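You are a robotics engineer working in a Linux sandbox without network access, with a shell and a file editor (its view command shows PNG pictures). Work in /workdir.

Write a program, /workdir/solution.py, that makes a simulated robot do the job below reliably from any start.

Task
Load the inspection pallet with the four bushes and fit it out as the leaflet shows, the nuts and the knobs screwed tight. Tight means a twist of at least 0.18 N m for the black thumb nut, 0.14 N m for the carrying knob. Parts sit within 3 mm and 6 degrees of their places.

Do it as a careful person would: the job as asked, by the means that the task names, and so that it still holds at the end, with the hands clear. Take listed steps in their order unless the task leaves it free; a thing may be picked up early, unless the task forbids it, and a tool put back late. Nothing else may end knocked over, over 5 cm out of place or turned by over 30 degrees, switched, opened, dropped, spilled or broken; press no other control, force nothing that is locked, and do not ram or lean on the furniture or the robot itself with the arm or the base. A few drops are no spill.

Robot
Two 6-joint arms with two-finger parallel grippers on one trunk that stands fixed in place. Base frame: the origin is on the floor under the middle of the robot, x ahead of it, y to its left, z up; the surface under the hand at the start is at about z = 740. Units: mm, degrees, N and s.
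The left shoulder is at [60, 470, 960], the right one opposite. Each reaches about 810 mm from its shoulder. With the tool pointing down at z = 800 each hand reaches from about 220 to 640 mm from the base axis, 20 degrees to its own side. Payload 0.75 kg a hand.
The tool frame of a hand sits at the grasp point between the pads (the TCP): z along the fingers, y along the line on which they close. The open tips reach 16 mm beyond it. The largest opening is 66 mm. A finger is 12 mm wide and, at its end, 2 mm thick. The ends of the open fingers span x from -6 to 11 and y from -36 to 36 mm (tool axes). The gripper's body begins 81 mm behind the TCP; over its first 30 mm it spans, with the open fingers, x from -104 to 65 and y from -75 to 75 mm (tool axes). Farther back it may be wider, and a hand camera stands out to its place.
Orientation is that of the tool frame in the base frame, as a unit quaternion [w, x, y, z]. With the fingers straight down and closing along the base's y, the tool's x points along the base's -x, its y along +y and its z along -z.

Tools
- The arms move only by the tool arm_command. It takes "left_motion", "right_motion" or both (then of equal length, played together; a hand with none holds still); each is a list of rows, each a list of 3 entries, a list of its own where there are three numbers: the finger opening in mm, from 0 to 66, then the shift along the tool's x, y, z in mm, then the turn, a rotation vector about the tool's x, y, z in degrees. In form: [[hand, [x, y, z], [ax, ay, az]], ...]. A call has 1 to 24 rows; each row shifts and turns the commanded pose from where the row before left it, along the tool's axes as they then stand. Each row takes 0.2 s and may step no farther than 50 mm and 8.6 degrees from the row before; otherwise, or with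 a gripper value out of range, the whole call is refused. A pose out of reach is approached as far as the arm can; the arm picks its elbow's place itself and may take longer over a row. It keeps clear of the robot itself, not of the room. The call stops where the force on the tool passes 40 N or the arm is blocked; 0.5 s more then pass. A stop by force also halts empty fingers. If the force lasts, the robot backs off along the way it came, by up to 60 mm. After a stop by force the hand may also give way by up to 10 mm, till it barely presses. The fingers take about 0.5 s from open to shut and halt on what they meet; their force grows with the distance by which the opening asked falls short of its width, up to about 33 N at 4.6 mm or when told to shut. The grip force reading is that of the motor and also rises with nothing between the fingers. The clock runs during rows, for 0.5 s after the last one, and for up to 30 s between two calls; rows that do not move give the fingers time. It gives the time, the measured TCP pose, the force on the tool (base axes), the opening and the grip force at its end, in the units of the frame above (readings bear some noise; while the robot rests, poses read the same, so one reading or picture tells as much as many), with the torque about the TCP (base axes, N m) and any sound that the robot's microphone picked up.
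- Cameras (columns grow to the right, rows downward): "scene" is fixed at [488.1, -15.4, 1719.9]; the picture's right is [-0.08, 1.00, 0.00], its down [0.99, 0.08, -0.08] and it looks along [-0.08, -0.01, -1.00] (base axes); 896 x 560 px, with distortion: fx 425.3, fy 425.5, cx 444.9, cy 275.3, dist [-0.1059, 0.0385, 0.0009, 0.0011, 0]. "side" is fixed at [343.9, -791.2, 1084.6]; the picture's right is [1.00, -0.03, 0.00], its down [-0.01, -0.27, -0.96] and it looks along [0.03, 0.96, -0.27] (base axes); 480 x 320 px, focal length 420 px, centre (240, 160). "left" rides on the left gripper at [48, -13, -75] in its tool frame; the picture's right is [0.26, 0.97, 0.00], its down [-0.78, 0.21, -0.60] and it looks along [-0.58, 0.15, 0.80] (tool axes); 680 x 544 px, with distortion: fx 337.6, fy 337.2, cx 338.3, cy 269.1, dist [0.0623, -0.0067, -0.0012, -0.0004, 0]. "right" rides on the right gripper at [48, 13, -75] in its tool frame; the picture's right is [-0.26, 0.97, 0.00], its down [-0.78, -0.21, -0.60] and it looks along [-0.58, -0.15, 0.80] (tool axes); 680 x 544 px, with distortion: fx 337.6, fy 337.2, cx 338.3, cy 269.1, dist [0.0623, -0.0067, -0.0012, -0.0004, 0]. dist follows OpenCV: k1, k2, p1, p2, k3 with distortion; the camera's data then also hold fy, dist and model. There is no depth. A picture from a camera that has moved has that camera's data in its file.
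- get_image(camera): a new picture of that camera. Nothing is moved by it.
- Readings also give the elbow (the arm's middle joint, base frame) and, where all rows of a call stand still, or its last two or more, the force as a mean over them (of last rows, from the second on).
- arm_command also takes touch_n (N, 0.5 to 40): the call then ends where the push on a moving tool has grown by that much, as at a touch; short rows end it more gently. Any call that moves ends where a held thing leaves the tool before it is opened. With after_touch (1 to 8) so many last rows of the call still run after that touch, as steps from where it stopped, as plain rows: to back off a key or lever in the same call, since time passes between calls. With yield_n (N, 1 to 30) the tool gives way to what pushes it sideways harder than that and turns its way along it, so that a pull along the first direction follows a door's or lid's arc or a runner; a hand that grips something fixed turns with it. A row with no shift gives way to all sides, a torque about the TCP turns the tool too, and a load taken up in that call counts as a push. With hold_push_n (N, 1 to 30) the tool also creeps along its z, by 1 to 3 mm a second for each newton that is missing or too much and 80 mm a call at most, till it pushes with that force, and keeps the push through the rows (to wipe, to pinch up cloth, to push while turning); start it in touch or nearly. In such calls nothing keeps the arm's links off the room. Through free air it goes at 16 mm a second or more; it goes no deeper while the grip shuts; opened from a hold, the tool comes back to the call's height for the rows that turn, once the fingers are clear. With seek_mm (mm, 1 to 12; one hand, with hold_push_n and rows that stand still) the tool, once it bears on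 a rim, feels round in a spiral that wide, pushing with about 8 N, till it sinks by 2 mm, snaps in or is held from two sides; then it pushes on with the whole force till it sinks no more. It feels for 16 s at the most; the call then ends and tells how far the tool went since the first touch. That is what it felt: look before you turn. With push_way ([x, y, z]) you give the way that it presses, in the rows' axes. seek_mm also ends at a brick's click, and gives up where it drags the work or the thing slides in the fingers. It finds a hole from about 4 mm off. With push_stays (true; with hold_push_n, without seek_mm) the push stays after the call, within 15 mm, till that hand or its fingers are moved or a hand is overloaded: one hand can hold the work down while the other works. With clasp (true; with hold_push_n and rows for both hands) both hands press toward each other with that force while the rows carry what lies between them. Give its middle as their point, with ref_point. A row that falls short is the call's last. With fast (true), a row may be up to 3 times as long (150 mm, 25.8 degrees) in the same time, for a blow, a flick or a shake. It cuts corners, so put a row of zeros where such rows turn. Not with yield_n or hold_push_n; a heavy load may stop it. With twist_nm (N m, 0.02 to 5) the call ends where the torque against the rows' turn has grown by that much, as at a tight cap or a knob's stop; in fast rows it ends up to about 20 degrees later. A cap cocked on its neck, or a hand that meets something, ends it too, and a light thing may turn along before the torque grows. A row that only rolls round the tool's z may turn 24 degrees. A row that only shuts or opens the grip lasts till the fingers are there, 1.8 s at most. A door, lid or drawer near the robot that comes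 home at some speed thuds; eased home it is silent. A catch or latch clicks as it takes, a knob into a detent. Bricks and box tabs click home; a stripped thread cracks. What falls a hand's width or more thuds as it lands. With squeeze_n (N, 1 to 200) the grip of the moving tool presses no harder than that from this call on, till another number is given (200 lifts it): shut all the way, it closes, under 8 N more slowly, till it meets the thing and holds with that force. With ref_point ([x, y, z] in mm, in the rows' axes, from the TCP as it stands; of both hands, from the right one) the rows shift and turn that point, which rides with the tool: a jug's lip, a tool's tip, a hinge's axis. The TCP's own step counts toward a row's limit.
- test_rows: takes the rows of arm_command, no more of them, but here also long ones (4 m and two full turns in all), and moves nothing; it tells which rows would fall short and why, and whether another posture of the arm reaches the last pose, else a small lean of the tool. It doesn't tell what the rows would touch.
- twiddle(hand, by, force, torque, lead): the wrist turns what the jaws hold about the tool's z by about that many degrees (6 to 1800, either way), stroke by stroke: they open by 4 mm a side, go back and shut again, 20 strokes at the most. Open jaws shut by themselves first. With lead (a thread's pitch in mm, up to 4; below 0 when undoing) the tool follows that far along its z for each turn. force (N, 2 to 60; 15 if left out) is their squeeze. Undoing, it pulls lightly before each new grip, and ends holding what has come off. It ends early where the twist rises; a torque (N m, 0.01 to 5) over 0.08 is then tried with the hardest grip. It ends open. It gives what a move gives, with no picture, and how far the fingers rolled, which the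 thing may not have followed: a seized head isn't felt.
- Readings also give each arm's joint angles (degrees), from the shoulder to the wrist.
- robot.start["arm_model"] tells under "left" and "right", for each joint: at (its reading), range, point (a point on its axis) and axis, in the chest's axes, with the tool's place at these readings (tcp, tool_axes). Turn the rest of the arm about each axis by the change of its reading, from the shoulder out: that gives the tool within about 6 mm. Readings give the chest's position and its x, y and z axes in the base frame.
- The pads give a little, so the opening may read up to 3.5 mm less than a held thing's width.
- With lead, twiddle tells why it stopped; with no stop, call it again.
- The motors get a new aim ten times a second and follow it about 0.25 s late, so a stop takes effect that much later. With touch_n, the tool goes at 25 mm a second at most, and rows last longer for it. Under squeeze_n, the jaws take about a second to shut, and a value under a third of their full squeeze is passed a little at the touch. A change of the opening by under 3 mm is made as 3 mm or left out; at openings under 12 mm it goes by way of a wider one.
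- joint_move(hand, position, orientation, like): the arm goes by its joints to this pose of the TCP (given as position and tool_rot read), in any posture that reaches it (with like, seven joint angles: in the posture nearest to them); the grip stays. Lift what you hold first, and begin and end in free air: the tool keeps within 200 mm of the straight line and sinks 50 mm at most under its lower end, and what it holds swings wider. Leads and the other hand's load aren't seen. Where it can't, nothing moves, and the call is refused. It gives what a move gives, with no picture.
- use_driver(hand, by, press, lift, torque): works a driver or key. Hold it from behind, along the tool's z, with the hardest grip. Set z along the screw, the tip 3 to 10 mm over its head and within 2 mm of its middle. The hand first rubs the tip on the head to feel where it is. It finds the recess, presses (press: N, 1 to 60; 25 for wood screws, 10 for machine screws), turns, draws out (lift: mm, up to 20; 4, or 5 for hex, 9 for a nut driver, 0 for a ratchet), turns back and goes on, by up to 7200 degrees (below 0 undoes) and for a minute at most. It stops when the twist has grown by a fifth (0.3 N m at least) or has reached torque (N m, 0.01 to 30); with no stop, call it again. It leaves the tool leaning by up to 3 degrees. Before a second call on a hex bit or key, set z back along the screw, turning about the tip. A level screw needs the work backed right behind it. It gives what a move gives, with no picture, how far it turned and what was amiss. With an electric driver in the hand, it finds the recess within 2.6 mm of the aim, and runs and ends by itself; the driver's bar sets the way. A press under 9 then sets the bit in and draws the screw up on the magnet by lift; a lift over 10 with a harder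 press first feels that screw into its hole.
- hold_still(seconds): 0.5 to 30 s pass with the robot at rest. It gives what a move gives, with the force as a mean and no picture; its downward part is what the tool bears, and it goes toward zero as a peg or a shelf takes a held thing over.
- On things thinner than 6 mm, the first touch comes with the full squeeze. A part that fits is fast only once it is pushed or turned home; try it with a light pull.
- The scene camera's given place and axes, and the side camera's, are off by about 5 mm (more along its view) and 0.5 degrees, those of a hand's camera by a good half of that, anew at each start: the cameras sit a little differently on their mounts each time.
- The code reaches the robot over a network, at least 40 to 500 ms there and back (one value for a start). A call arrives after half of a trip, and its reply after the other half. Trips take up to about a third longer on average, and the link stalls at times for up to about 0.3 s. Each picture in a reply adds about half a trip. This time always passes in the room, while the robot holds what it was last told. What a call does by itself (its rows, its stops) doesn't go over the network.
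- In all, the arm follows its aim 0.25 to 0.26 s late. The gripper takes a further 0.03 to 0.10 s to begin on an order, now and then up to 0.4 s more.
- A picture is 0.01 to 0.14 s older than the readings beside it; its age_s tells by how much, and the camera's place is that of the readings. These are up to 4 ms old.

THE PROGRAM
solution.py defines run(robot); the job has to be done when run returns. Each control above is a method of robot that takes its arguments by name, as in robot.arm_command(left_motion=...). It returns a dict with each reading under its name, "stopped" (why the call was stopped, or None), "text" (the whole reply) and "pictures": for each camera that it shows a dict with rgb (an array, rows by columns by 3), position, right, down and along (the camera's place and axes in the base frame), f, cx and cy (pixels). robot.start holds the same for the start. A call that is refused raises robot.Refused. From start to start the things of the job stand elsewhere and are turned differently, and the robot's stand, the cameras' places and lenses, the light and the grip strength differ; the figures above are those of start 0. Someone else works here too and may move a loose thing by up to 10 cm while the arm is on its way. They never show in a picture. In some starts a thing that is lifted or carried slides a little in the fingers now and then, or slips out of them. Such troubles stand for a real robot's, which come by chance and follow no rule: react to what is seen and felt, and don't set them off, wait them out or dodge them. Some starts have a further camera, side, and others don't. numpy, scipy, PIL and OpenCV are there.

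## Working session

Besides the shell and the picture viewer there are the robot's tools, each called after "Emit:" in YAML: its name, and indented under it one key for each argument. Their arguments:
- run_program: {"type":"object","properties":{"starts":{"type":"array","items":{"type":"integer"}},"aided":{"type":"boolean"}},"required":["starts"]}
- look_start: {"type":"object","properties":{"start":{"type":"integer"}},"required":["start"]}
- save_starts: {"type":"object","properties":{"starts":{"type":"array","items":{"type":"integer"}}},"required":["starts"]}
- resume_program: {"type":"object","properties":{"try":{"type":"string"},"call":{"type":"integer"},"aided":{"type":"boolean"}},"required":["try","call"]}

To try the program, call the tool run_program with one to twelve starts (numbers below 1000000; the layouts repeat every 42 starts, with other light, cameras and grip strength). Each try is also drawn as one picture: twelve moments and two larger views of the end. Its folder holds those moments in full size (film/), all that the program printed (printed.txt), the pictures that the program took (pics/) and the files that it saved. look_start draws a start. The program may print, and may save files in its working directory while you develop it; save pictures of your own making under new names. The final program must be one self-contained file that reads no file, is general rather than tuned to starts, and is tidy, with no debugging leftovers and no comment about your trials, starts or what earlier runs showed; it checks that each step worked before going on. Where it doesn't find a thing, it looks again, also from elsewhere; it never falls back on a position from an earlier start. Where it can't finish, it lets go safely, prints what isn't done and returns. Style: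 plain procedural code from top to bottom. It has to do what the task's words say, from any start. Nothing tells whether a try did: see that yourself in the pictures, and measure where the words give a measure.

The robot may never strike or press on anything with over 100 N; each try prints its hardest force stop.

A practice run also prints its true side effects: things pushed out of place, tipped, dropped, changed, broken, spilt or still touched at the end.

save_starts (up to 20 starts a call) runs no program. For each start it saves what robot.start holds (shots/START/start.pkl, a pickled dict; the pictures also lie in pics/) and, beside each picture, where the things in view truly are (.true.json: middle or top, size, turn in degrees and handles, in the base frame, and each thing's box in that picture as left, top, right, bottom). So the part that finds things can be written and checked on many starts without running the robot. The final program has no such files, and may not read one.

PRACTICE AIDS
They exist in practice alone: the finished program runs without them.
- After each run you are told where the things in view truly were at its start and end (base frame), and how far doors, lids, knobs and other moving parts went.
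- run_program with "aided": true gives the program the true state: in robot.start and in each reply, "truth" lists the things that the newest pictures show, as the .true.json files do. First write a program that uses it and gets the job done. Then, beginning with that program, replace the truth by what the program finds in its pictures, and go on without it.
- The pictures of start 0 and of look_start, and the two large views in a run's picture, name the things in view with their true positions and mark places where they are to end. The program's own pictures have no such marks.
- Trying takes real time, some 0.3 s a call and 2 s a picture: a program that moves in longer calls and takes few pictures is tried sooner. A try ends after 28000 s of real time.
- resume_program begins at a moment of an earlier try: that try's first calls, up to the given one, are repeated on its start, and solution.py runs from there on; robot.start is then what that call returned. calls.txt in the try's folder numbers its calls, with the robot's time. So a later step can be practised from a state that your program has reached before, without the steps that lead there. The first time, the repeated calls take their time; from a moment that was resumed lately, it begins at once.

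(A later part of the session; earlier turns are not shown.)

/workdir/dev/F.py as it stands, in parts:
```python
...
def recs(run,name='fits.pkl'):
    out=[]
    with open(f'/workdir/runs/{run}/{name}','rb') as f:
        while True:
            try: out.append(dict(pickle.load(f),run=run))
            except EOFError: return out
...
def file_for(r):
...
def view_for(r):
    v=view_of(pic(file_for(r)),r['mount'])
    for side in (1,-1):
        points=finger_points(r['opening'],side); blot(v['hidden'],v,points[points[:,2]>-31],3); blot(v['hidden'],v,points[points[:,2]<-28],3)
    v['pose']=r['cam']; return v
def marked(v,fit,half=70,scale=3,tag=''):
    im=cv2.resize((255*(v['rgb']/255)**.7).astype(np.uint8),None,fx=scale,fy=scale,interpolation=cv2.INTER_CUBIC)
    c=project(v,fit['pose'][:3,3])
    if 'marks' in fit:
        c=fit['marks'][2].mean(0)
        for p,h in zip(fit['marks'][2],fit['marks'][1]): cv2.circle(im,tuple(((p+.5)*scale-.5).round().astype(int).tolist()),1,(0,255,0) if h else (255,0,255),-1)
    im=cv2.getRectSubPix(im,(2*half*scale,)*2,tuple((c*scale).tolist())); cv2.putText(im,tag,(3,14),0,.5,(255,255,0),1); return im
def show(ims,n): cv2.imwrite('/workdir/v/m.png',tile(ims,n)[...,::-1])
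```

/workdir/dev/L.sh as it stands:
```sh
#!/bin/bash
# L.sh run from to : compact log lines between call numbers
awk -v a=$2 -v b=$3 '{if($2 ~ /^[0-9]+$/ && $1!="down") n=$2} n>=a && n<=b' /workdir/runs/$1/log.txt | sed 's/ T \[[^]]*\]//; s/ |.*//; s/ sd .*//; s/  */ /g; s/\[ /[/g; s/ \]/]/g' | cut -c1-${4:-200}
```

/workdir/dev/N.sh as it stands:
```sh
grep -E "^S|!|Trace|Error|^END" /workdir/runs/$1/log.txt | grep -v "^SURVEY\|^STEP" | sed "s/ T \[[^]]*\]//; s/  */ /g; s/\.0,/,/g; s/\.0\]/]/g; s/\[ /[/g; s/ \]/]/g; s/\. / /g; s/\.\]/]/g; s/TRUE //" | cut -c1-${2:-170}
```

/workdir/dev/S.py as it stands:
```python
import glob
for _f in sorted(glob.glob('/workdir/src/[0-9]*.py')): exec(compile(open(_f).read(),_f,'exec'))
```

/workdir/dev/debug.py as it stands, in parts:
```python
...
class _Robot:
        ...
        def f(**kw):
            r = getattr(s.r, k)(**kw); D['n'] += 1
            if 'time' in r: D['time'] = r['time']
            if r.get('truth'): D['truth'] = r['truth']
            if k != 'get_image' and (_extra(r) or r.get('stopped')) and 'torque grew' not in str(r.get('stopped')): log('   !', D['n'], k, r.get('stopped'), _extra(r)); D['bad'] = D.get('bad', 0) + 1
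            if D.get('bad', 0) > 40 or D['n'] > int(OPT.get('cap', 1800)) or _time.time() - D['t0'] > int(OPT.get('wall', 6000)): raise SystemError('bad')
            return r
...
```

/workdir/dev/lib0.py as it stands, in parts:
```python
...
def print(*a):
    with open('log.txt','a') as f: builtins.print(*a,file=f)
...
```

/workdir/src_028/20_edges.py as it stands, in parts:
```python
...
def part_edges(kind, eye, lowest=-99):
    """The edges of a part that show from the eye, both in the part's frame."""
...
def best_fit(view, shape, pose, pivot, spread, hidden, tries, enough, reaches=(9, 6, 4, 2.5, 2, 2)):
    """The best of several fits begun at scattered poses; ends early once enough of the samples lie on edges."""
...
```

```bash
cd /workdir; for d in runs/028_start*/; do grep -h '^END' $d/log.txt | awk '{printf "%s/%s/%s ", $2,$4,$6}'; done; echo; bash dev/N.sh 028_start134 190 | tail -42
```

```text
528/1130/1715 1493/2764/5143 1106/2088/3966 1319/2804/5320 1439/2626/5192 1188/2227/3956 1484/2679/5120 1280/2331/4760 1254/2676/4889 1264/2299/4188 2089/3691/7502 1195/2202/4032 
S done 198 bush 22 [-1.16 -0.17 0.32] 
SPLAN 198 bush 44 right cost 18 lean 24 take 50 put 12 [482 29 740] 0 -> [-42 36 8] 0 0.8s
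S put 226 bush [0 0 0] above -0.2 
S done 230 bush 22 [-0.15 0.24 -0.02] 
SPLAN 230 bush 44 right cost 65 lean 44 take 41 put -44 [606 -2 740] 0 -> [-42 -36 8] 0 0.5s
S put 256 bush [0 0 0] above -0.1 
S done 260 bush 22 [1.17 0.51 -0.29] 
SPLAN 260 clamp 50 right cost 13 lean 0 take 372 put 85 [349 -231 740] 0 -> [42 0 30] 0 0.1s
S put 289 clamp [0 0 0] above 0.3 
S done 293 clamp 22 [-0.52 -0.39 0.59] 
SPLAN 293 clamp 18 right cost 19 lean 8 take 31 put -5 [359 -145 740] 0 -> [-42 0 30] 0 0.0s
S put 319 clamp [0 0 0] above 22.4 
S put 337 clamp [0 0 0] above -0.3 
S done 341 clamp 22 [0.25 -0.18 0.67] 
SPLAN 341 nut 26 right cost 13 lean 20 take 61 put 104 [349 49 740] 0 -> [-42 0 40] 0 0.6s
S put 367 nut [0 0 0] above 6.3 
S stroke 368 None None 13 tw -0.01 [0.1 -0.7 6.4] F [2 -0.7 2.7] g 24.8/33 
S stroke 369 None None 27 tw 0.02 [-0.2 -0.7 6.6] F [0 1.2 2] g 24.8/33 
S stroke 370 None None 40 tw 0.02 [-0.3 -0.5 6.7] F [5.8 3 1.4] g 24.8/33 
S TROUBLE 378 the nut is not where it was put
SPLAN 381 nut 26 right cost 14 lean 20 take 34 put 104 [547 -142 807] 0 -> [-42 0 40] 0 0.3s
SPLAN 385 nut RELAY 26 right cost 96 lean -170 take 390 put 390 [554 -140 817] 180 -> [-192 -239 -7] 180 14.8s
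 ! 395 arm_command stopped in row 9 (right hand): the arm was blocked; the commanded pose is now the measured one ['stopped in row 9 (right hand): the arm was blocked; the commanded pose is 
S TROUBLE 395 stopped in row 9 (right hand): the arm was blocked
 ! 396 arm_command stopped in row 3 (right hand): the held thing left the tool; the commanded pose is now the measured one ['stopped in row 3 (right hand): the held thing left the tool; the 
S TROUBLE 396 stopped in row 3 (right hand): the held thing left the tool
SPLAN 416 nut 26 right cost 11 lean 0 take -51 put 56 [325 -793 740] 0 -> [42 0 40] 0 0.3s
S TROUBLE 422 the nut is not where it was
SPLAN 425 nut 26 right cost 14 lean 0 take 45 put 56 [430 -104 807] 0 -> [42 0 40] 0 0.3s
SPLAN 428 nut RELAY 26 right cost 82 lean -180 take 410 put 30 [431 -102 825] 180 -> [-209 -34 -7] 180 13.2s
 ! 439 arm_command stopped in row 5 (right hand): the held thing left the tool; the commanded pose is now the measured one ['stopped in row 5 (right hand): the held thing left the tool; the 
S TROUBLE 439 stopped in row 5 (right hand): the held thing left the tool
SPLAN 458 nut 26 right cost 10 lean 0 take 46 put 96 [407 -108 807] 0 -> [-42 0 40] 0 0.3s
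SPLAN 460 nut RELAY 26 right cost 83 lean -180 take 410 put 390 [407 -107 825] 180 -> [-201 9 -7] 180 14.2s
 ! 471 arm_command stopped in row 6 (right hand): the held thing left the tool; the commanded pose is now the measured one ['stopped in row 6 (right hand): the held thing left the tool; the 
S TROUBLE 471 stopped in row 6 (right hand): the held thing left the tool
SPLAN 491 nut 26 right cost 13 lean 0 take 49 put 60 [379 -98 807] 0 -> [42 0 40] 0 0.3s
SPLAN 493 nut RELAY 26 right cost 92 lean -180 take 410 put 390 [380 -94 820] 180 -> [-172 36 -7] 180 14.3s
 ! 503 arm_command stopped in row 5 (right hand): the held thing left the tool; the commanded pose is now the measured one ['stopped in row 5 (right hand): the held thing left the tool; the 
S TROUBLE 503 stopped in row 5 (right hand): the held thing left the tool
SPLAN 523 nut 26 right cost 11 lean 0 take 51 put 31 [361 -102 807] 0 -> [42 0 40] 0 0.4s
END 528 sim 1130 real 1715
```

```bash
cd /workdir; bash dev/N.sh 028_start163 150 | grep -v "S stroke\|S back" | tail -75
```

```text
S put 233 bush [0 0 0] above -0.3 
S done 237 bush 22 [0.98 -0.78 0.01] 
SPLAN 237 bush 44 right cost 16 lean 24 take 81 put 38 [364 78 740] 0 -> [-42 -36 8] 0 0.2s
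S put 267 bush [0 0 0] above -0.2 
S done 271 bush 22 [0.24 -0.42 0.17] 
SPLAN 271 bush RELAY 44 left cost 81 lean 20 take -35 put -50 [583 106 740] 0 -> [-99 -159 -21] 0 0.9s
S put 294 bush [0 0 0] above 0.2 
S done 298 bush 22 [2.59 -2.16 0.31] 
SPLAN 298 bush 44 right cost 44 lean 36 take 90 put 14 [454 -3 740] 0 -> [-42 36 8] 0 0.2s
S put 329 bush [0 0 0] above 0.2 
S done 333 bush 22 [-0.66 -0.42 0.08] 
SPLAN 333 clamp 18 right cost 28 lean 12 take 33 put -7 [371 -110 740] 0 -> [42 0 30] 0 0.1s
S put 358 clamp [0 0 0] above -0.7 
S done 362 clamp 22 [-0.46 -0.88 0.08] 
SPLAN 362 clamp 18 right cost 53 lean 40 take 71 put -7 [507 63 740] 0 -> [-42 0 30] 0 0.1s
S put 395 clamp [0 0 0] above 0.4 
S done 399 clamp 22 [0.68 -0.63 -0.3] 
SPLAN 399 nut 26 right cost 18 lean 16 take 56 put 50 [355 -29 740] 0 -> [42 0 40] 0 1.1s
S put 427 nut [0 0 0] above 5.1 
S done 434 nut 22 [-0.81 -0.36 6.08] 
S deep right 20 17.925521026229724
SPLAN 706 nut 26 right cost 31 lean 28 take 87 put 56 [400 45 740] 0 -> [-42 0 40] 0 0.2s
S put 733 nut [0 0 0] above 6.1 
S done 740 nut 22 [-1.81 -0.42 6.98] 
S deep right 36 34.271608554683255
SPLAN 1059 knob 28 right cost 3 lean 4 take 35 put 46 [467 -187 740] 0 -> [100 0 0] 0 0.5s
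S put 1081 knob [0 0 0] above 7.5 
S done 1088 knob 22 [-0.47 -0.9 8.46] 
SPLAN 1210 knob 28 right cost 73 lean 32 take 110 put 60 [390 -410 740] 0 -> [-100 0 0] 0 0.9s
S put 1234 knob [0 0 0] above 7.0 
S done 1241 knob 22 [-0.42 0.89 7.8] 
SPLAN 1593 ball 13 right cost 71 lean 40 take 110 put 28 [567 -290 760] 0 -> [-100 52 0] 0 3.4s
S put 1624 ball [0 0 0] above 12.1 
S put 1635 ball [0 0 0] above 8.4 
S put 1644 ball [0.71 0.71 0] above 6.0 
S put 1661 ball [-0.71 0.71 0] above 8.2 
S put 1678 ball [-0.71 -0.71 0] above 11.2 
S put 1691 ball [0.71 -0.71 0] above 19.1 
S put 1705 ball [1.56 0.9 0] above 19.4 
S put 1717 ball [0 1.8 0] above 18.8 
S put 1731 ball [-1.56 0.9 0] above 19.3 
S put 1742 ball [-1.56 -0.9 0] above 19.9 
 ! 1745 arm_command None ["right hand out of reach, approached as far as the arm can: row 1 (row 1: the arm can't take that pose from this posture; sh
S put 1758 ball [-0 -1.8 0] above 15.2 
S put 1771 ball [1.56 -0.9 0] above 14.5 
S TROUBLE 1772 the ball does not go in
S put 1798 ball [0 0 0] above 18.2 
S put 1814 ball [0 0 0] above 18.4 
S put 1825 ball [0.71 0.71 0] above 19.5 
S put 1837 ball [-0.71 0.71 0] above 17.9 
S put 1851 ball [-0.71 -0.71 0] above 19.1 
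S put 1862 ball [0.71 -0.71 0] above 17.3 
S put 1873 ball [1.56 0.9 0] above 17.7 
S put 1884 ball [0 1.8 0] above 17.9 
S put 1897 ball [-1.56 0.9 0] above 20.4 
S put 1910 ball [-1.56 -0.9 0] above 19.3 
S put 1924 ball [-0 -1.8 0] above 19.0 
S put 1935 ball [1.56 -0.9 0] above 18.2 
S TROUBLE 1936 the ball does not go in
S put 1957 ball [0 0 0] above 2.8 
SPLAN 1967 ball 14 right cost 0 lean 0 take -32 put 28 [454 -713 740] 0 -> [100 -52 0] 0 0.9s
SPLAN 1970 ball 14 right cost 8 lean -15 take -52 put -12 [461 -724 748] 25 -> [100 -52 0] 0 0.6s
S TROUBLE 1976 the ball is not where it was
SPLAN 1979 ball 14 right cost 0 lean 0 take -32 put 28 [454 -713 740] 0 -> [100 -52 0] 0 0.8s
SPLAN 1981 ball 14 right cost 9 lean -15 take -56 put -12 [461 -724 749] 26 -> [100 -52 0] 0 0.4s
S TROUBLE 1993 the ball was gone when the fingers closed
SPLAN 1999 ball 14 right cost 0 lean 0 take -32 put 28 [450 -711 740] 0 -> [100 -52 0] 0 0.6s
SPLAN 2001 ball 14 right cost 9 lean -15 take -60 put -12 [457 -721 748] 25 -> [100 -52 0] 0 0.4s
S TROUBLE 2015 the ball was gone when the fingers closed
SPLAN 2020 ball 14 right cost 0 lean 0 take -29 put 28 [468 -695 740] 0 -> [100 -52 0] 0 0.6s
SPLAN 2022 ball 14 right cost 77 lean 55 take 310 put -6 [458 -687 744] 88 -> [-100 -52 0] 0 11.9s
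S TROUBLE 2068 the fingers did not close well on the ball
SPLAN 2072 ball 14 right cost 0 lean 0 take -30 put 28 [464 -703 740] 0 -> [100 -52 0] 0 0.6s
SPLAN 2074 ball 14 right cost 79 lean 50 take 302 put -6 [458 -692 742] 87 -> [-100 -52 0] 0 8.5s
END 2089 sim 3691 real 7502
```

```bash
cd /workdir; bash dev/L.sh 028_start134 366 397 200 | grep -v "^ fit.*share 0.[0-4].*XX" | head -70; cat dev/crop.py; ls runs/028_start134/o03[6-9]*.jpg
```

```text
 fit 367 track_held [-0.3 0.21 0.64 -0.72 -1.19 0.28] hits 82 share 0.85
 held nut grip pt [4.17 0.23 13.66] axis [-19.81 -0.93] on pallet [-41.14 0.34 46.14] tilt 0.5
 fit 367 track_pallet [-0.01 -0.2 -0.11 -0.02 0.01 0.02] hits 81 share 0.94
 pallet True moved [-0.18 -0.01 0.13 0.01 0.02 -0.02] point [-41.32 0.34 46.27]
S put 367 nut [0. 0. 0.] above 6.3 
 push 368 r [547.1 -143.2 807.3] miss [0.25 -0.02 -0.18] rot 0.4 F [2. -0.7 2.7] g 24.8/33
S stroke 368 None None 13 tw -0.01 [0.1 -0.7 6.4] F [2. -0.7 2.7] g 24.8/33 
 push 369 r [546.9 -143.1 807.4] miss [0.26 -0.05 -0.19] rot 0.2 F [0. 1.2 2.] g 24.8/33
S stroke 369 None None 27 tw 0.02 [-0.2 -0.7 6.6] F [0. 1.2 2.] g 24.8/33 
 push 370 r [546.6 -143.1 807.6] miss [0.1 -0.2 -0.03] rot 0.1 F [5.8 3. 1.4] g 24.8/33
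S stroke 370 None None 40 tw 0.02 [-0.3 -0.5 6.7] F [5.8 3. 1.4] g 24.8/33 
 push 371 r [546.5 -142.9 807.7] miss [0.1 0. -0.1] rot 0.0 F [-0.8 1.6 -2.] g 24.8/33
 grip 372 42.8 F [0.1 -0.4 -1.] g 42.4/0
 go 373 r [546.8 -142.4 842.9] miss [-0.7 0. -0.12] rot 0.2 F [4.7 3.3 -0.6] g 42.4/0
 fit 374 track_pallet [0.11 -0.02 0.49 0.05 -0.02 0.02] hits 150 share 0.93
 pallet True moved [-0.08 -0.08 -0.53 -0.02 -0.05 -0.02] point [-42.22 0.5 81.48]
 fit 374 track_part [-0.27 -0.3 -0.14 -0.02 -0.01 0.] hits 63 share 0.47
 part nut 0 tilt 0 [546.83 -142.59 806.89] on pallet [-42. 0. 45.89]
 go 375 r [547.3 -142.4 860.9] miss [-0.29 -0.05 -0.77] rot 0.2 F [4. 2.4 0.5] g 42.4/0
 fit 376 track_pallet [0.01 0.29 0.03 0.01 0.02 0.02] hits 150 share 0.96
 pallet True moved [0.27 -0.02 -0.04 0.03 -0.01 -0.02] point [-42.03 0.76 100.62]
 fit 376 track_part [-0.24 -0.24 -0.11 0.02 0.04 0.] hits 65 share 0.50
 part nut 0 tilt 0 [546.92 -142.43 806.89] on pallet [-42. 0. 45.89]
 go 377 r [547.7 -142.5 885.9] miss [1.07 0.12 -2.1] rot 0.2 F [2.2 1. 0.6] g 42.4/0
 fit 378 track_pallet [0.07 -0.17 -0.19 -0.04 0. -0.03] hits 141 share 0.95
 pallet True moved [-0.09 -0.11 0.22 0. 0.04 0.03] point [-41.91 -0.41 127.21]
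 fit 378 track_part [-0.08 -0.03 -0.46 0. 0.02 -0.] hits 66 share 0.51
 part nut 0 tilt 0 [547.02 -142.41 806.89] on pallet [-42. 0. 45.89]
S TROUBLE 378 the nut is not where it was put
 push 380 r [257.8 -648. 958.] miss [1.62 -0.3 -1.1] rot 0.2 F [0. 0.3 -1.3] g 42.4/0
SURVEY 381 [543.4 -184.25 -94.95] [('nut', [343.0, -305.0], 0.0, ''), ('knob', [295.0, -223.0], 0.1, ''), ('ball', [575.0, -361.0], 0.1, ''), ('ball', [526.0, -420.0], 0.1, ''), ('ball', [521.0, -365.
STEP 381 nut sim 656 real 1041
SPLAN 381 nut 26 right cost 14 lean 20 take 34 put 104 [547. -142. 807.] 0 -> [-42. 0. 40.] 0 0.3s
 go 384 r [539.1 -147.8 874.5] miss [-0.87 -0.18 -0.49] rot 0.2 F [4.7 4. -0.3] g 51.6/0
 part nut 11 tilt 91 [555.06 -152.56 820.21] on pallet [-32.58 8.89 59.21]
 part nut 12 tilt 91 [554.85 -152.73 820.54] on pallet [-32.4 8.69 59.54]
 fit 385 track_part [7.81 3.81 -3.65 -2.79 13.24 0.09] hits 81 share 0.74
 part nut 33 tilt 166 [554.83 -136.63 817.] on pallet [-48.43 7.29 56.]
 fit 385 track_part [7.71 3.77 -3.5 -3.06 13.45 0.3] hits 81 share 0.75
 part nut 34 tilt 166 [553.89 -136.82 817.15] on pallet [-48.17 6.36 56.15]
 fit 385 track_part [7.78 3.82 -3.65 -3.08 13.21 -0.02] hits 78 share 0.72
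 part nut 29 tilt 166 [553.32 -137.29 817.01] on pallet [-47.64 5.83 56.01]
 fit 385 track_part [7.81 3.8 -3.64 -2.52 13.32 0.07] hits 82 share 0.75
 part nut 34 tilt 166 [552.95 -138.03 817.02] on pallet [-46.88 5.52 56.02]
 fit 385 track_part [7.88 3.85 -3.78 -2.69 13. -0.27] hits 80 share 0.73
 part nut 32 tilt 167 [552.98 -138.75 816.89] on pallet [-46.16 5.62 55.89]
 fit 385 track_part [7.8 3.82 -3.66 -2.87 13.19 0.24] hits 82 share 0.75
 part nut 35 tilt 167 [553.12 -139.56 817.] on pallet [-45.36 5.83 56.]
 fit 385 track_part [7.9 3.85 -3.85 -3.02 13.16 0.22] hits 77 share 0.71
 part nut 27 tilt 166 [553.75 -140.14 816.81] on pallet [-44.85 6.51 55.81]
 fit 385 track_part [7.9 3.84 -3.82 -2.71 13.2 0.06] hits 83 share 0.76
 part nut 37 tilt 167 [554.49 -140.48 816.84] on pallet [-44.57 7.28 55.84]
 fit 385 track_part [7.91 3.86 -3.87 -3.04 13.11 -0.15] hits 81 share 0.72
 part nut 31 tilt 167 [555.33 -140.47 816.79] on pallet [-44.66 8.12 55.79]
 fit 385 track_part [7.88 3.85 -3.8 -2.76 13.15 0.01] hits 81 share 0.75
 part nut 34 tilt 167 [556.06 -140.13 816.86] on pallet [-45.06 8.81 55.86]
 fit 385 track_part [7.89 3.84 -3.81 -2.68 13.29 0.18] hits 80 share 0.73
 part nut 31 tilt 166 [556.64 -139.52 816.85] on pallet [-45.71 9.33 55.85]
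 fit 385 track_part [7.82 3.8 -3.67 -3.04 13.17 0.49] hits 82 share 0.75
 part nut 35 tilt 166 [556.79 -138.78 816.99] on pallet [-46.46 9.42 55.99]
 fit 385 track_part [7.8 3.79 -3.65 -3.1 13.42 0.29] hits 83 share 0.74
 part nut 34 tilt 166 [556.72 -138. 816.99] on pallet [-47.24 9.28 55.99]
 fit 385 track_part [7.85 3.83 -3.75 -2.79 13.01 0.38] hits 80 share 0.74
 part nut 33 tilt 167 [556.32 -137.29 816.92] on pallet [-47.9 8.82 55.92]
 fit 385 track_part [7.82 3.8 -3.65 -2.54 13.29 0.35] hits 81 share 0.73
 part nut 31 tilt 166 [555.65 -136.82 817.] on pallet [-48.32 8.11 56.]
 fit 385 track_part [0.03 -0.31 -1.85 -31.29 -14.45 -5.31] hits 85 share 0.65
 fit 385 track_part [-0.44 -0.05 1.16 -0.04 0.01 -0.] hits 85 share 0.65
 part nut 24 tilt 0 [546.58 -142.46 808.05] on pallet [-41.91 -0.44 47.05]
STEP 385 nut sim 667 real 1067
import sys,cv2,numpy as np
sys.path.insert(0,'/workdir/dev')
from common import tile
n,sc=int(sys.argv[1]),float(sys.argv[2]); x0,y0,x1,y1=map(int,sys.argv[3].split(','))
ims=[]
for f in sys.argv[4:]:
    im=cv2.imread('/workdir/runs/'+f)
    if im is None: print('no',f); continue
    im=cv2.resize(im[y0:y1,x0:x1],None,fx=sc,fy=sc,interpolation=cv2.INTER_CUBIC if sc>1 else cv2.INTER_AREA); cv2.putText(im,f[9:],(3,14),0,.5,(0,255,255),1); ims.append(im)
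cv2.imwrite('/workdir/v/m.png',tile(ims,n))
runs/028_start134/o0367.jpg
runs/028_start134/o0374.jpg
runs/028_start134/o0376.jpg
runs/028_start134/o0378.jpg
runs/028_start134/o0385.jpg
runs/028_start134/o0387.jpg
runs/028_start134/o0389.jpg
```

```bash
cd /workdir; cat > /tmp/t14.py <<'EOF'
exec(open('/workdir/dev/F.py').read())
run=sys.argv[1]; ns=list(map(int,sys.argv[2:])); ims=[]
R=recs(run)
for n in ns:
    r=[x for x in R if x['n']==n and x['who']=='track_part'][-1]
    if not file_for(r): print('no file',n); continue
    v=view_for(r); kind=r['kind']
    fit=best_fit(v,lambda e:part_edges(kind,e,0),r['prior'],r['prior'][:3,3],np.diag([2,2,1.2,.4,.4,.1])**2.,v['hidden'],10,.9)
    print(n,fit['hits'],fit['share'])
    ims.append(marked(v,fit,55,4,str(n))); f=dict(fit); f['marks']=(None,[],fit['marks'][2]); ims.append(marked(v,f,55,4))
show(ims,4)
EOF
python3 /tmp/t14.py 028_start134 374 376 378 385
```

```text
374 64 0.48120300751879697
376 64 0.48484848484848486
378 65 0.5038759689922481
385 87 0.6692307692307692
```

View /workdir/v/m.png

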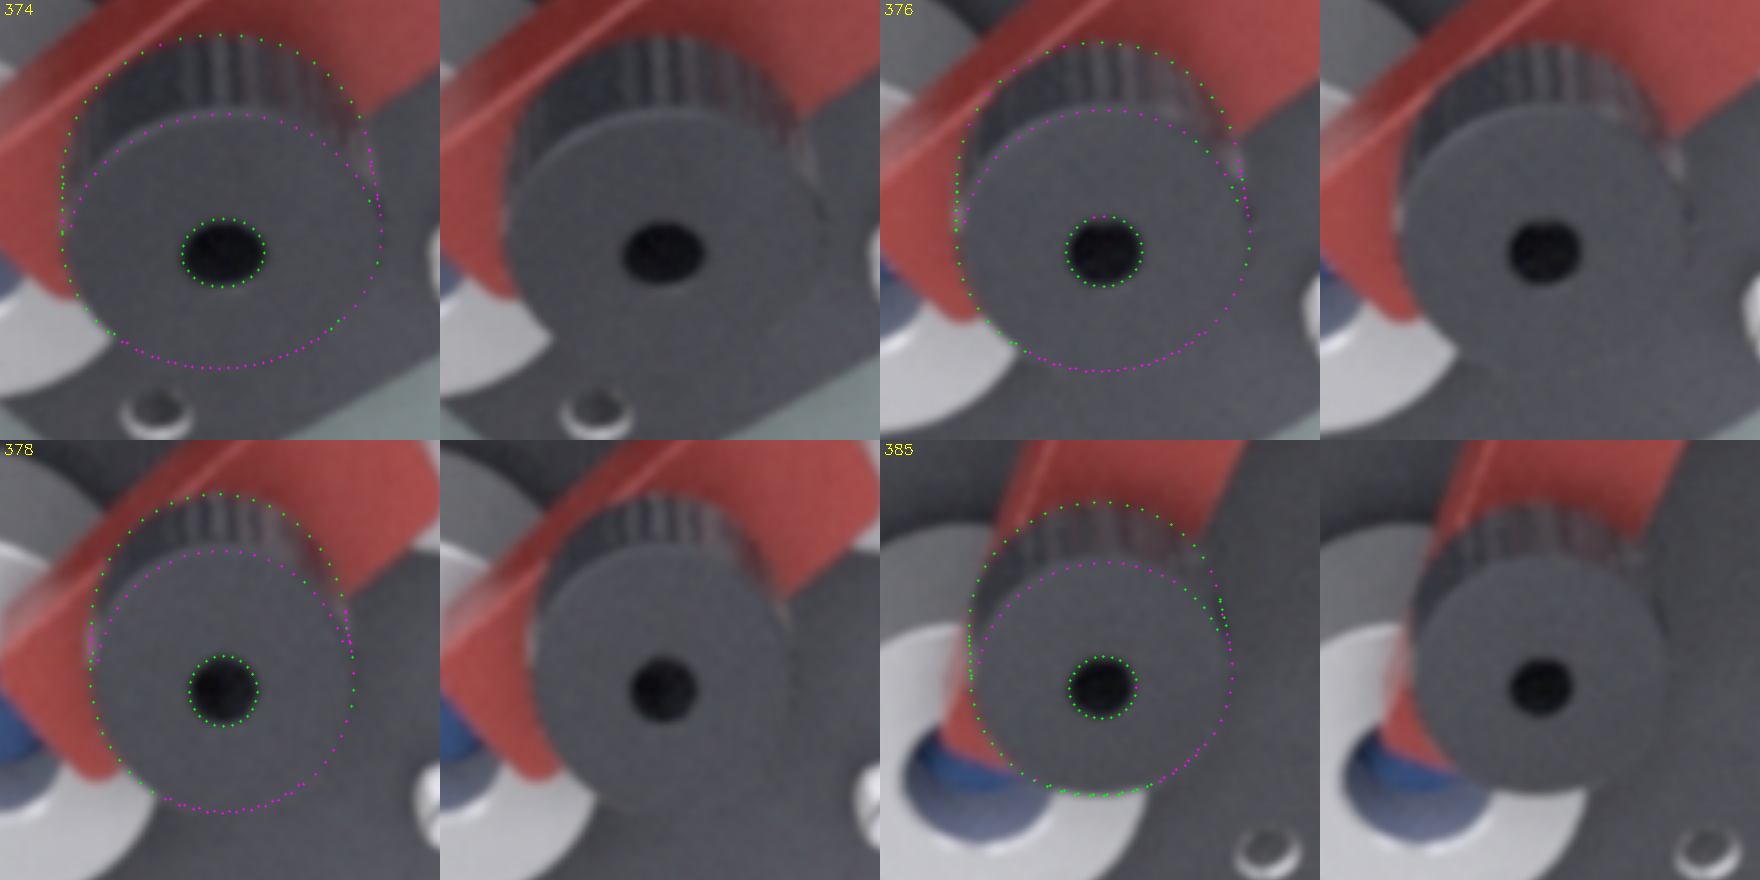

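```bash
cd /workdir; bash dev/L.sh 028_start163 1593 1646 170 | grep -v "fit.*track_pallet" | head -90
```

```text
 grip 1593 46.4 F [-0.9 -0.3 0.] g 46.6/0
STEP 1593 ball sim 2852 real 6019
SPLAN 1593 ball 13 right cost 71 lean 40 take 110 put 28 [567. -290. 760.] 0 -> [-100. 52. 0.] 0 3.4s
 go 1594 r [569.5 -24.2 873.6] miss [-1.1 0.52 1.96] rot 0.6 F [-4.1 -4.2 0.] g 38.4/0
 go 1596 r [573.3 -307. 844.3] miss [-1.85 0.42 0.84] rot 0.7 F [-2.9 0.2 -1.2] g 38.4/0
 fit 1597 track_part [1.26 -5.57 -1.29 -0.13 0.17 -0.] hits 89 share 0.83
 part ball 51 tilt 0 [568.52 -295.62 759.21] on pallet [170.75 -6.19 -1.79]
 go 1598 r [568.5 -295.6 809.6] miss [-2.11 -1.28 -3.24] rot 0.4 F [-7.2 -0.5 0.6] g 26.4/0
 fit 1599 track_part [-0.24 0.68 -0.29 -0.01 0.32 0.] hits 99 share 0.93
 part ball 81 tilt 0 [568.28 -294.94 758.91] on pallet [170.07 -6.42 -2.09]
 go 1600 r [568.3 -294.9 788.] miss [0.88 -0.05 2.3] rot 0.7 F [-2.7 0.4 -1.3] g 26.4/0
 go 1601 r [568.3 -294.9 784.] miss [-1.48 0.19 -1.07] rot 0.4 F [2.4 0. 0.4] g 26.4/0
 go 1602 r [568.3 -294.9 784.] miss [-1.27 0.71 -0.67] rot 0.3 F [-2.1 0.2 0.8] g 26.4/0
 go 1603 r [568.3 -294.9 784.] miss [0.29 0.41 0.12] rot 0.0 F [2.1 0.2 -0.4] g 26.4/0
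 grip 1604 0 F [1.9 0.5 -0.2] g 12.2/24
 go 1605 r [568.2 -295.4 806.] miss [-0.1 0.44 -0.65] rot 0.3 F [2.1 -0.1 -0.9] g 12.2/23
 go 1606 r [568.3 -295.8 873.8] miss [-0.82 0.36 -1.35] rot 0.6 F [-1. 1.4 0.2] g 12.2/23
 go 1608 r [622.2 -24.2 830.1] miss [2.28 0.93 6.64] rot 0.8 F [1.3 1.2 -1.4] g 12.2/23
 fit 1609 track_held [-0.97 0.09 0.83 0.88 -0.35 -0.72] hits 135 share 0.84
 held ball grip pt [3.22 0.04 14.92] axis [-39.02 0.99] on pallet [-99.34 50.84 37.32] tilt 1.0
 pallet True moved [-1.22 -0.34 -0.8 -0.23 0.15 -0.06] point [-100.36 50.51 24.52]
 go 1610 r [622.1 -24.4 771.] miss [2.64 0.81 4.54] rot 0.7 F [-4.8 -4. -1.2] g 12.2/24
 fit 1611 track_held [-1.31 -0.13 1.95 0.66 0.16 -0.54] hits 123 share 0.77
 held ball grip pt [2.9 -0.17 16.03] axis [-39.53 0.7] on pallet [-99.54 50.19 16.79] tilt 1.3
 pallet True moved [0.15 0.14 -0.06 -0.1 0.01 -0.08] point [-99.35 50.05 4.73]
 go 1612 r [621.7 -24.4 766.] miss [-1.28 -0.12 1.56] rot 0.8 F [6.1 5.2 -1.6] g 12.2/23
 go 1613 r [621.7 -24.4 764.] miss [1.12 1. 0.94] rot 0.4 F [-4.6 -4.1 -2.] g 12.2/23
 go 1614 r [621.7 -24.4 764.] miss [-1.02 -1.37 -1.65] rot 0.4 F [5. 5.2 -0.5] g 12.2/23
 go 1615 r [621.7 -24.4 764.] miss [2.4 0.04 2.28] rot 0.6 F [-0.6 -1.4 -0.8] g 12.2/23
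 go 1616 r [621.7 -24.4 764.] miss [-0.83 0.55 -0.38] rot 0.2 F [-0.4 0.1 -1.1] g 12.2/23
 push 1617 r [621.6 -24.4 760.4] miss [-0.96 0.68 -0.06] rot 0.3 F [2.4 1.6 -0.8] g 12.2/22
 push 1618 r [621.7 -24.4 758.5] miss [-0.57 0.46 -1.73] rot 0.2 F [1. 0.5 2.4] g 12.2/23
 push 1619 r [621.7 -24.4 758.2] miss [-1.21 0.02 -1.96] rot 0.3 F [8.6 6.4 2.8] g 12.2/23
 push 1620 r [621.7 -24.4 758.2] miss [-0.38 0.52 -2.44] rot 0.5 F [-1.9 -1.8 3.7] g 12.2/23
 push 1621 r [621.7 -24.4 758.6] miss [-0.62 0.38 -1.95] rot 0.2 F [-0.5 -0.5 1.9] g 12.2/23
 down 3.0 [623.62 -24.13 760.34] F [5.2 5.4 0.6] g 12.2/23
 down 6.0 [625.67 -22.75 760.2] F [3.1 2.3 5.2] g 12.2/23
 fit 1624 track_held [-0.65 -0.15 0.15 0.89 5.45 -0.82] hits 125 share 0.79
 held ball grip pt [3.75 -0.2 14.11] axis [-44.82 1.07] on pallet [-99.13 52.13 12.04] tilt 2.9
 pallet False moved [0. 0. -0. -0. -0. -0.] point [-99.07 51.53 0.06]
S put 1624 ball [0. 0. 0.] above 12.1 
 go 1625 r [621.2 -25.3 769.] miss [-1.31 0.64 -2.79] rot 0.4 F [3.2 3.2 0.1] g 12.2/23
 fit 1626 track_held [-0.66 0.13 0.05 1.37 5.26 -1.26] hits 141 share 0.89
 held ball grip pt [3.74 0.05 14.01] axis [-44.61 1.71] on pallet [-98.45 53.39 22.85] tilt 2.2
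 pallet True moved [-0.05 0.02 0.16 -0.07 0.02 -0.12] point [-98.35 52.97 11.03]
 go 1627 r [621.5 -24.4 766.] miss [-0.49 -0.82 0.03] rot 0.1 F [0.4 0.3 -1.4] g 12.2/23
 go 1628 r [621.5 -24.4 764.] miss [-1.5 0.67 -2.84] rot 0.3 F [-5.5 -5.3 0.2] g 12.2/22
 go 1629 r [621.4 -24.4 764.] miss [-0.93 0.64 -1.39] rot 0.4 F [1.3 1. -0.5] g 12.2/23
 go 1630 r [621.4 -24.4 764.] miss [0.35 0.81 2.01] rot 0.1 F [-4.5 -3.9 -1.] g 12.2/23
 push 1631 r [621.3 -24.4 759.] miss [-0.14 -0.09 -0.87] rot 0.1 F [-1.4 -0.9 1.] g 12.2/23
 push 1632 r [621.4 -24.4 757.9] miss [1.66 0.55 2.] rot 0.4 F [-3.5 -3.7 0.7] g 12.5/23
 down 3.0 [621.66 -23.59 756.86] F [4.6 4.8 0.6] g 12.5/23
 down 6.0 [622.33 -22.8 757.18] F [4.8 4.8 9.5] g 12.2/23
 fit 1635 track_held [-0.63 0.21 0.03 1.9 1.68 -1.64] hits 115 share 0.72
 held ball grip pt [3.63 0.11 14.08] axis [-41.01 2.37] on pallet [-101.86 53.83 8.31] tilt 6.4
 pallet False moved [0. -0. -0. 0. 0. 0.] point [-102.32 55.08 -3.61]
S put 1635 ball [0. 0. 0.] above 8.4 
 go 1636 r [624.5 -22. 769.] miss [1.2 0.73 0.29] rot 0.1 F [4.9 3.8 -1.5] g 12.2/23
 fit 1637 track_held [-0.62 0.02 -0.12 1.07 4.55 -0.97] hits 127 share 0.80
 held ball grip pt [3.75 -0.04 13.86] axis [-43.91 1.3] on pallet [-100.73 51.25 19.59] tilt 3.6
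 pallet True moved [0.38 0.36 0.1 -0.02 -0.03 -0.15] point [-100.75 52.24 7.71]
 go 1638 r [621.9 -23.5 766.] miss [2.16 -0.62 3.36] rot 0.6 F [-1.2 -2.1 -0.8] g 12.2/23
 go 1639 r [621.9 -23.5 764.] miss [-0.61 0.25 0.4] rot 0.4 F [6.4 5.7 -1.4] g 12.2/23
 push 1640 r [621.8 -23.5 759.6] miss [0.73 -0.15 0.47] rot 0.2 F [-1.6 -1.8 0.6] g 12.2/24
 push 1641 r [621.9 -23.5 757.2] miss [1.67 1.37 2.5] rot 0.4 F [-1.4 -0.3 -0.6] g 12.2/24
 down 3.0 [622.39 -23.63 755.41] F [5.1 4.5 1.5] g 12.5/23
 down 6.0 [623.37 -22.41 755.1] F [1.2 0.6 7.3] g 12.2/23
 fit 1644 track_held [-0.67 -0.19 0.26 1.41 1.61 -1.17] hits 96 share 0.60
 fit 1644 track_held [-0.95 0.13 0.65 1.21 8.56 -1.34] hits 112 share 0.72
 held ball grip pt [3.6 -0.26 14.31] axis [-40.96 1.69] on pallet [-101.91 55.39 5.95] tilt 5.3
 pallet False moved [0. -0. -0. 0. 0. 0.] point [-102.44 56.36 -6.]
S put 1644 ball [0.71 0.71 0.] above 6.0 
 go 1645 r [625.5 -21.7 769.] miss [0.43 0.11 2.33] rot 0.2 F [0.7 0.5 -0.9] g 12.2/23
 fit 1646 track_held [-0.66 0.1 0.06 1.42 5. -1.31] hits 134 share 0.85
 held ball grip pt [3.73 0.02 14.03] axis [-44.35 1.79] on pallet [-101.27 53.43 17.66] tilt 1.7
 pallet True moved [-0.14 -0.04 0.11 -0.02 -0.01 -0.02] point [-101.56 53.71 5.77]
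```

```bash
cd /workdir; for s in 135 137 138 142 144 146 147 150 152 164; do echo "== $s"; bash dev/N.sh 028_start$s 150 | awk '/^S put/{n++; if(prev) print prev; prev=$0; next} /^S done/{ if($5!=22) print; prev=""; next} /TROUBLE|resight|RELAY|!/{print} /^SPLAN/{prev=""}' ; grep -c "pallet False" runs/028_start$s/log.txt; done
```

```text
== 135
S put 47 mandrel [0 0 0] above 12.0 
S put 98 mandrel [0 0 0] above 10.3 
S put 111 mandrel [0 0 0] above 10.9 
S put 124 mandrel [0.71 0.71 0] above 10.7 
S put 134 mandrel [-0.71 0.71 0] above 10.9 
S put 440 nut [0 0 0] above 11.8 
SPLAN 1353 ball RELAY 14 right cost 62 lean 0 take 30 put 36 [521 -203 760] 0 -> [100 -52 0] 0 3.9s
1
== 137
S TROUBLE 295 the clamp is not where it was
1
== 138
 ! 177 arm_command stopped in row 7 (left hand): the held thing left the tool; the commanded pose is now the measured one ['stopped in row 7 (left han
S TROUBLE 177 stopped in row 7 (left hand): the held thing left the tool
S TROUBLE 190 the bush is not where it was
 ! 371 arm_command stopped in row 5 (right hand): the held thing left the tool; the commanded pose is now the measured one ['stopped in row 5 (right h
S TROUBLE 371 stopped in row 5 (right hand): the held thing left the tool
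S put 603 nut [0 0 0] above 11.4 
SPLAN 1174 ball RELAY 14 right cost 51 lean 20 take 10 put 67 [536 -196 760] 0 -> [-100 -52 0] 0 3.9s
S put 1201 ball [0 0 0] above 10.7 
1
== 142
S done 51 mandrel 40 [-0.44 -0.22 0.37] 
SPLAN 304 clamp RELAY 18 left cost 107 lean 40 take 345 put -0 [605 45 740] 0 -> [-144 -143 -21] 0 0.2s
0
== 144
S put 284 clamp [0 0 0] above 23.1 
0
== 146
S TROUBLE 201 the bush is not where it was
SPLAN 236 bush RELAY 44 left cost 48 lean 4 take -32 put -56 [540 172 740] 0 -> [-81 -137 -21] 0 1.0s
SPLAN 1349 ball RELAY 14 right cost 64 lean 16 take 25 put 43 [532 -249 760] 0 -> [-100 -52 0] 0 3.5s
1
== 147
1
== 150
S TROUBLE 305 the clamp is not where it was
1
== 152
S put 335 clamp [0 0 0] above 22.3 
S put 1217 ball [0 0 0] above 11.8 
1
== 164
S TROUBLE 141 the bush is not where it was
 ! 361 arm_command stopped in row 6 (right hand): the held thing left the tool; the commanded pose is now the measured one ['stopped in row 6 (right h
S TROUBLE 361 stopped in row 6 (right hand): the held thing left the tool
1
```

```bash
cd /workdir; cat dev/strokes.py; python3 dev/strokes.py 028_start135 028_start137 028_start138 028_start142 028_start144 028_start146 028_start147 028_start150 028_start152 028_start163 028_start164 | cut -c1-260
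```

```text
import sys,re,numpy as np
for run in sys.argv[1:]:
    out='';P=[];W=[]
    def flush():
        global out,P,W
        if out: print(run[9:],out,'| drag',(np.array(P[-1])-P[0]) if P else '', 'dev',np.mean(W,0).round(1) if W else '')
        out='';P=[];W=[]
    for l in open('/workdir/runs/%s/log.txt'%run):
        w=l.split()
        if l.startswith('SPLAN'): flush(); kind=w[2]
        if l.startswith('S strokes'): out+='%s %s%s/%.0f '%(kind,w[2][0],w[3],float(w[4]))
        elif l.startswith('S deep'): out+='D%s%s '%(w[2][0],w[3])
        elif l.startswith('S TROUBLE') and out: out+='TROUBLE '
        elif l.startswith('S stroke') and out:
            if 'pal' in w: P.append([int(x) for x in w[-3:]])
            if w[3]!='None': out+='%s%s(%s) '%('T' if w[4]=='True' else 'f',int(w[5])-2160,w[7] if w[4]!='True' else w[3][1:4])
            else: W.append(np.array(re.search(r'\[(.*?)\]',l)[1].split(),float))
    flush()
135 nut l20/150 T25(.1) Dl20 f44(0.16) T54(.34) T55(.34)  | drag  dev [ 0.4  0.9 13.7]
135 nut r24/100 f29(0.18) T30(.1) Dr28 T35(.34) T47(.34)  | drag  dev [-0.5  0.6 14.3]
135 knob r8/195 T26(.08) T31(.27) T34(.27)  | drag  dev [ 0.1  0.4 37. ]
135 knob l0/295 T42(.08) T43(.27) T44(.27)  | drag  dev [ 0.2  0.2 35.5]
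137 nut r0/295 T43(.1) Dr0 f60(0.32) T71(.34) T75(.34)  | drag  dev [ 0.4  0.6 12.7]
137 nut r0/295 T42(.1) Dr0 f59(0.34) T65(.34) T67(.34)  | drag  dev [ 0.5  0.5 12.6]
137 knob r0/295 T41(.08) T43(.27) T45(.27)  | drag  dev [ 1.   0.1 36.3]
137 knob r12/160 T14(.08) T17(.27) T19(.27)  | drag  dev [ 0.6  0.7 36.6]
138 nut r8/200 T28(.1) Dr4 f46(0.21) f65(0.32) T68(.34) T69(.34)  | drag  dev [ 0.4 -0.  13. ]
138 nut l20/115 f39(0.13) T43(.1) Dl28 T47(.34) f66(0.22) T77(.34)  | drag  dev [ 1.   1.3 13.7]
138 knob r0/300 T-14(.08) T7(.27) T9(.27)  | drag  dev [ 1.3 -0.2 37.3]
138 knob l0/295 T43(.08) T45(.27) T47(.27)  | drag  dev [ 0.3  0.1 36.3]
142 nut r8/185 f23(0.19) T25(.1) Dr8 f44(0.26) T59(.34) T67(.34)  | drag  dev [-1.9  1.  14.1]
142 nut r24/120 T23(.1) Dr24 f42(0.20) T58(.34) f76(0.32) T78(.34)  | drag  dev [-2.1  1.3 14.1]
142 knob r0/295 T35(.08) T37(.27) T40(.27)  | drag  dev [-1.  -0.3 36. ]
142 knob r28/90 T-21(.08) T-20(.27) T-17(.27)  | drag  dev [-0.5  1.3 38.5]
144 nut r0/295 T41(.1) Dr4 f60(0.29) T72(.34) T76(.34)  | drag  dev [ 0.4  0.5 12.2]
144 nut r0/295 T44(.1) Dr0 f62(0.27) T76(.34) T80(.34)  | drag  dev [ 0.4  0.6 12.6]
144 knob r0/295 T44(.08) T47(.27) T61(.27)  | drag  dev [ 0.7  0.1 35.7]
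144 knob r20/140 T-13(.08) T-8(.27) T-2(.27)  | drag  dev [ 0.4  1.  37.2]
146 nut r12/170 f32(0.08) T36(.1) Dr12 f55(0.13) T67(.34) T69(.34)  | drag  dev [-0.5 -0.2 13.9]
146 nut r28/100 T4(.1) Dr32 f23(0.20) f42(0.22) f61(0.29) f79(0.42) f97(0.28) T105(.18)  | drag  dev [-0.6  0.8 14.7]
146 knob r0/295 T37(.08) T38(.27) T39(.27)  | drag  dev [ 0.5 -1.2 36.6]
146 knob l24/120 T-16(.08) T2(.27) T3(.27)  | drag  dev [-0.  -0.  36.9]
147 nut r0/295 T43(.1) Dr0 f62(0.22) f80(0.31) T89(.34) T91(.34)  | drag  dev [ 0.1 -0.6 12.2]
147 nut r20/140 f21(0.12) f74(0.14) T76(.1) Dr20 f94(0.35) f113(0.28) f131(0.27) f150(0.22) T162(.34) f181(0.14) f200(0.15) f219(0.13) T224(.18)  | drag  dev [-0.7 -0.  13.6]
147 knob r0/295 T37(.08) T38(.27) T40(.27)  | drag  dev [ 1.4 -0.7 36.4]
147 knob l12/170 T-18(.08) T2(.27) T5(.27)  | drag  dev [ 0.3  0.2 38. ]
150 nut r0/295 T39(.1) Dr4 f57(0.24) f75(0.33) T79(.34) T81(.34)  | drag  dev [-0.2  0.9 12.7]
150 nut r24/120 f32(0.19) T33(.1) Dr20 T43(.34) f61(0.30) T63(.34)  | drag  dev [-0.9  0.7 13.6]
150 knob r0/295 T36(.08) T37(.27) T39(.27)  | drag  dev [ 0.5  0.4 36.5]
150 knob l8/190 T30(.08) T32(.27) T34(.27)  | drag  dev [ 0.5  1.  35.9]
152 nut r0/295 T39(.1) Dr0 f57(0.28) T74(.34) T77(.34)  | drag  dev [-0.8  0.7 12.4]
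152 nut r16/140 f24(0.11) T28(.1) Dr16 f46(0.26) f63(0.35) T79(.34) T82(.34)  | drag  dev [-1.6  1.1 13.4]
152 knob r0/295 T34(.08) T42(.27) T48(.27)  | drag  dev [-0.1  0.4 36.4]
152 knob l8/185 T-17(.08) T6(.27) T8(.27)  | drag  dev [-0.3  0.6 36.8]
163 nut r20/115 f27(0.11) T34(.1) Dr20 f53(0.17) f71(0.28) f89(0.35) f108(0.16) f127(0.09) T137(.18)  | drag  dev [-1.1  0.8 14.2]
163 nut r32/80 f26(0.06) f79(0.15) T88(.1) Dr36 f107(0.24) T119(.34) f139(0.17) T142(.34)  | drag  dev [-0.6  1.2 14.6]
163 knob r0/295 T41(.08) T45(.27) T49(.27)  | drag  dev [ 0.5  0.3 35.8]
163 knob r36/70 T-14(.08) f40(0.22) T43(.27) f96(0.16) T99(.27)  | drag  dev [ 1.   1.1 38.8]
164 nut r0/295 T39(.1) Dr0 f56(0.30) T68(.34) T70(.34)  | drag  dev [ 0.9  0.5 12.6]
164 nut r16/140 T35(.1) Dr16 T48(.34) T64(.34)  | drag  dev [ 0.3  0.1 13.5]
164 knob r0/295 T39(.08) T41(.27) T42(.27)  | drag  dev [ 1.6 -0.  36.6]
164 knob l8/190 T-11(.08) T4(.27) T17(.27)  | drag  dev [ 0.1  0.6 36.4]
```

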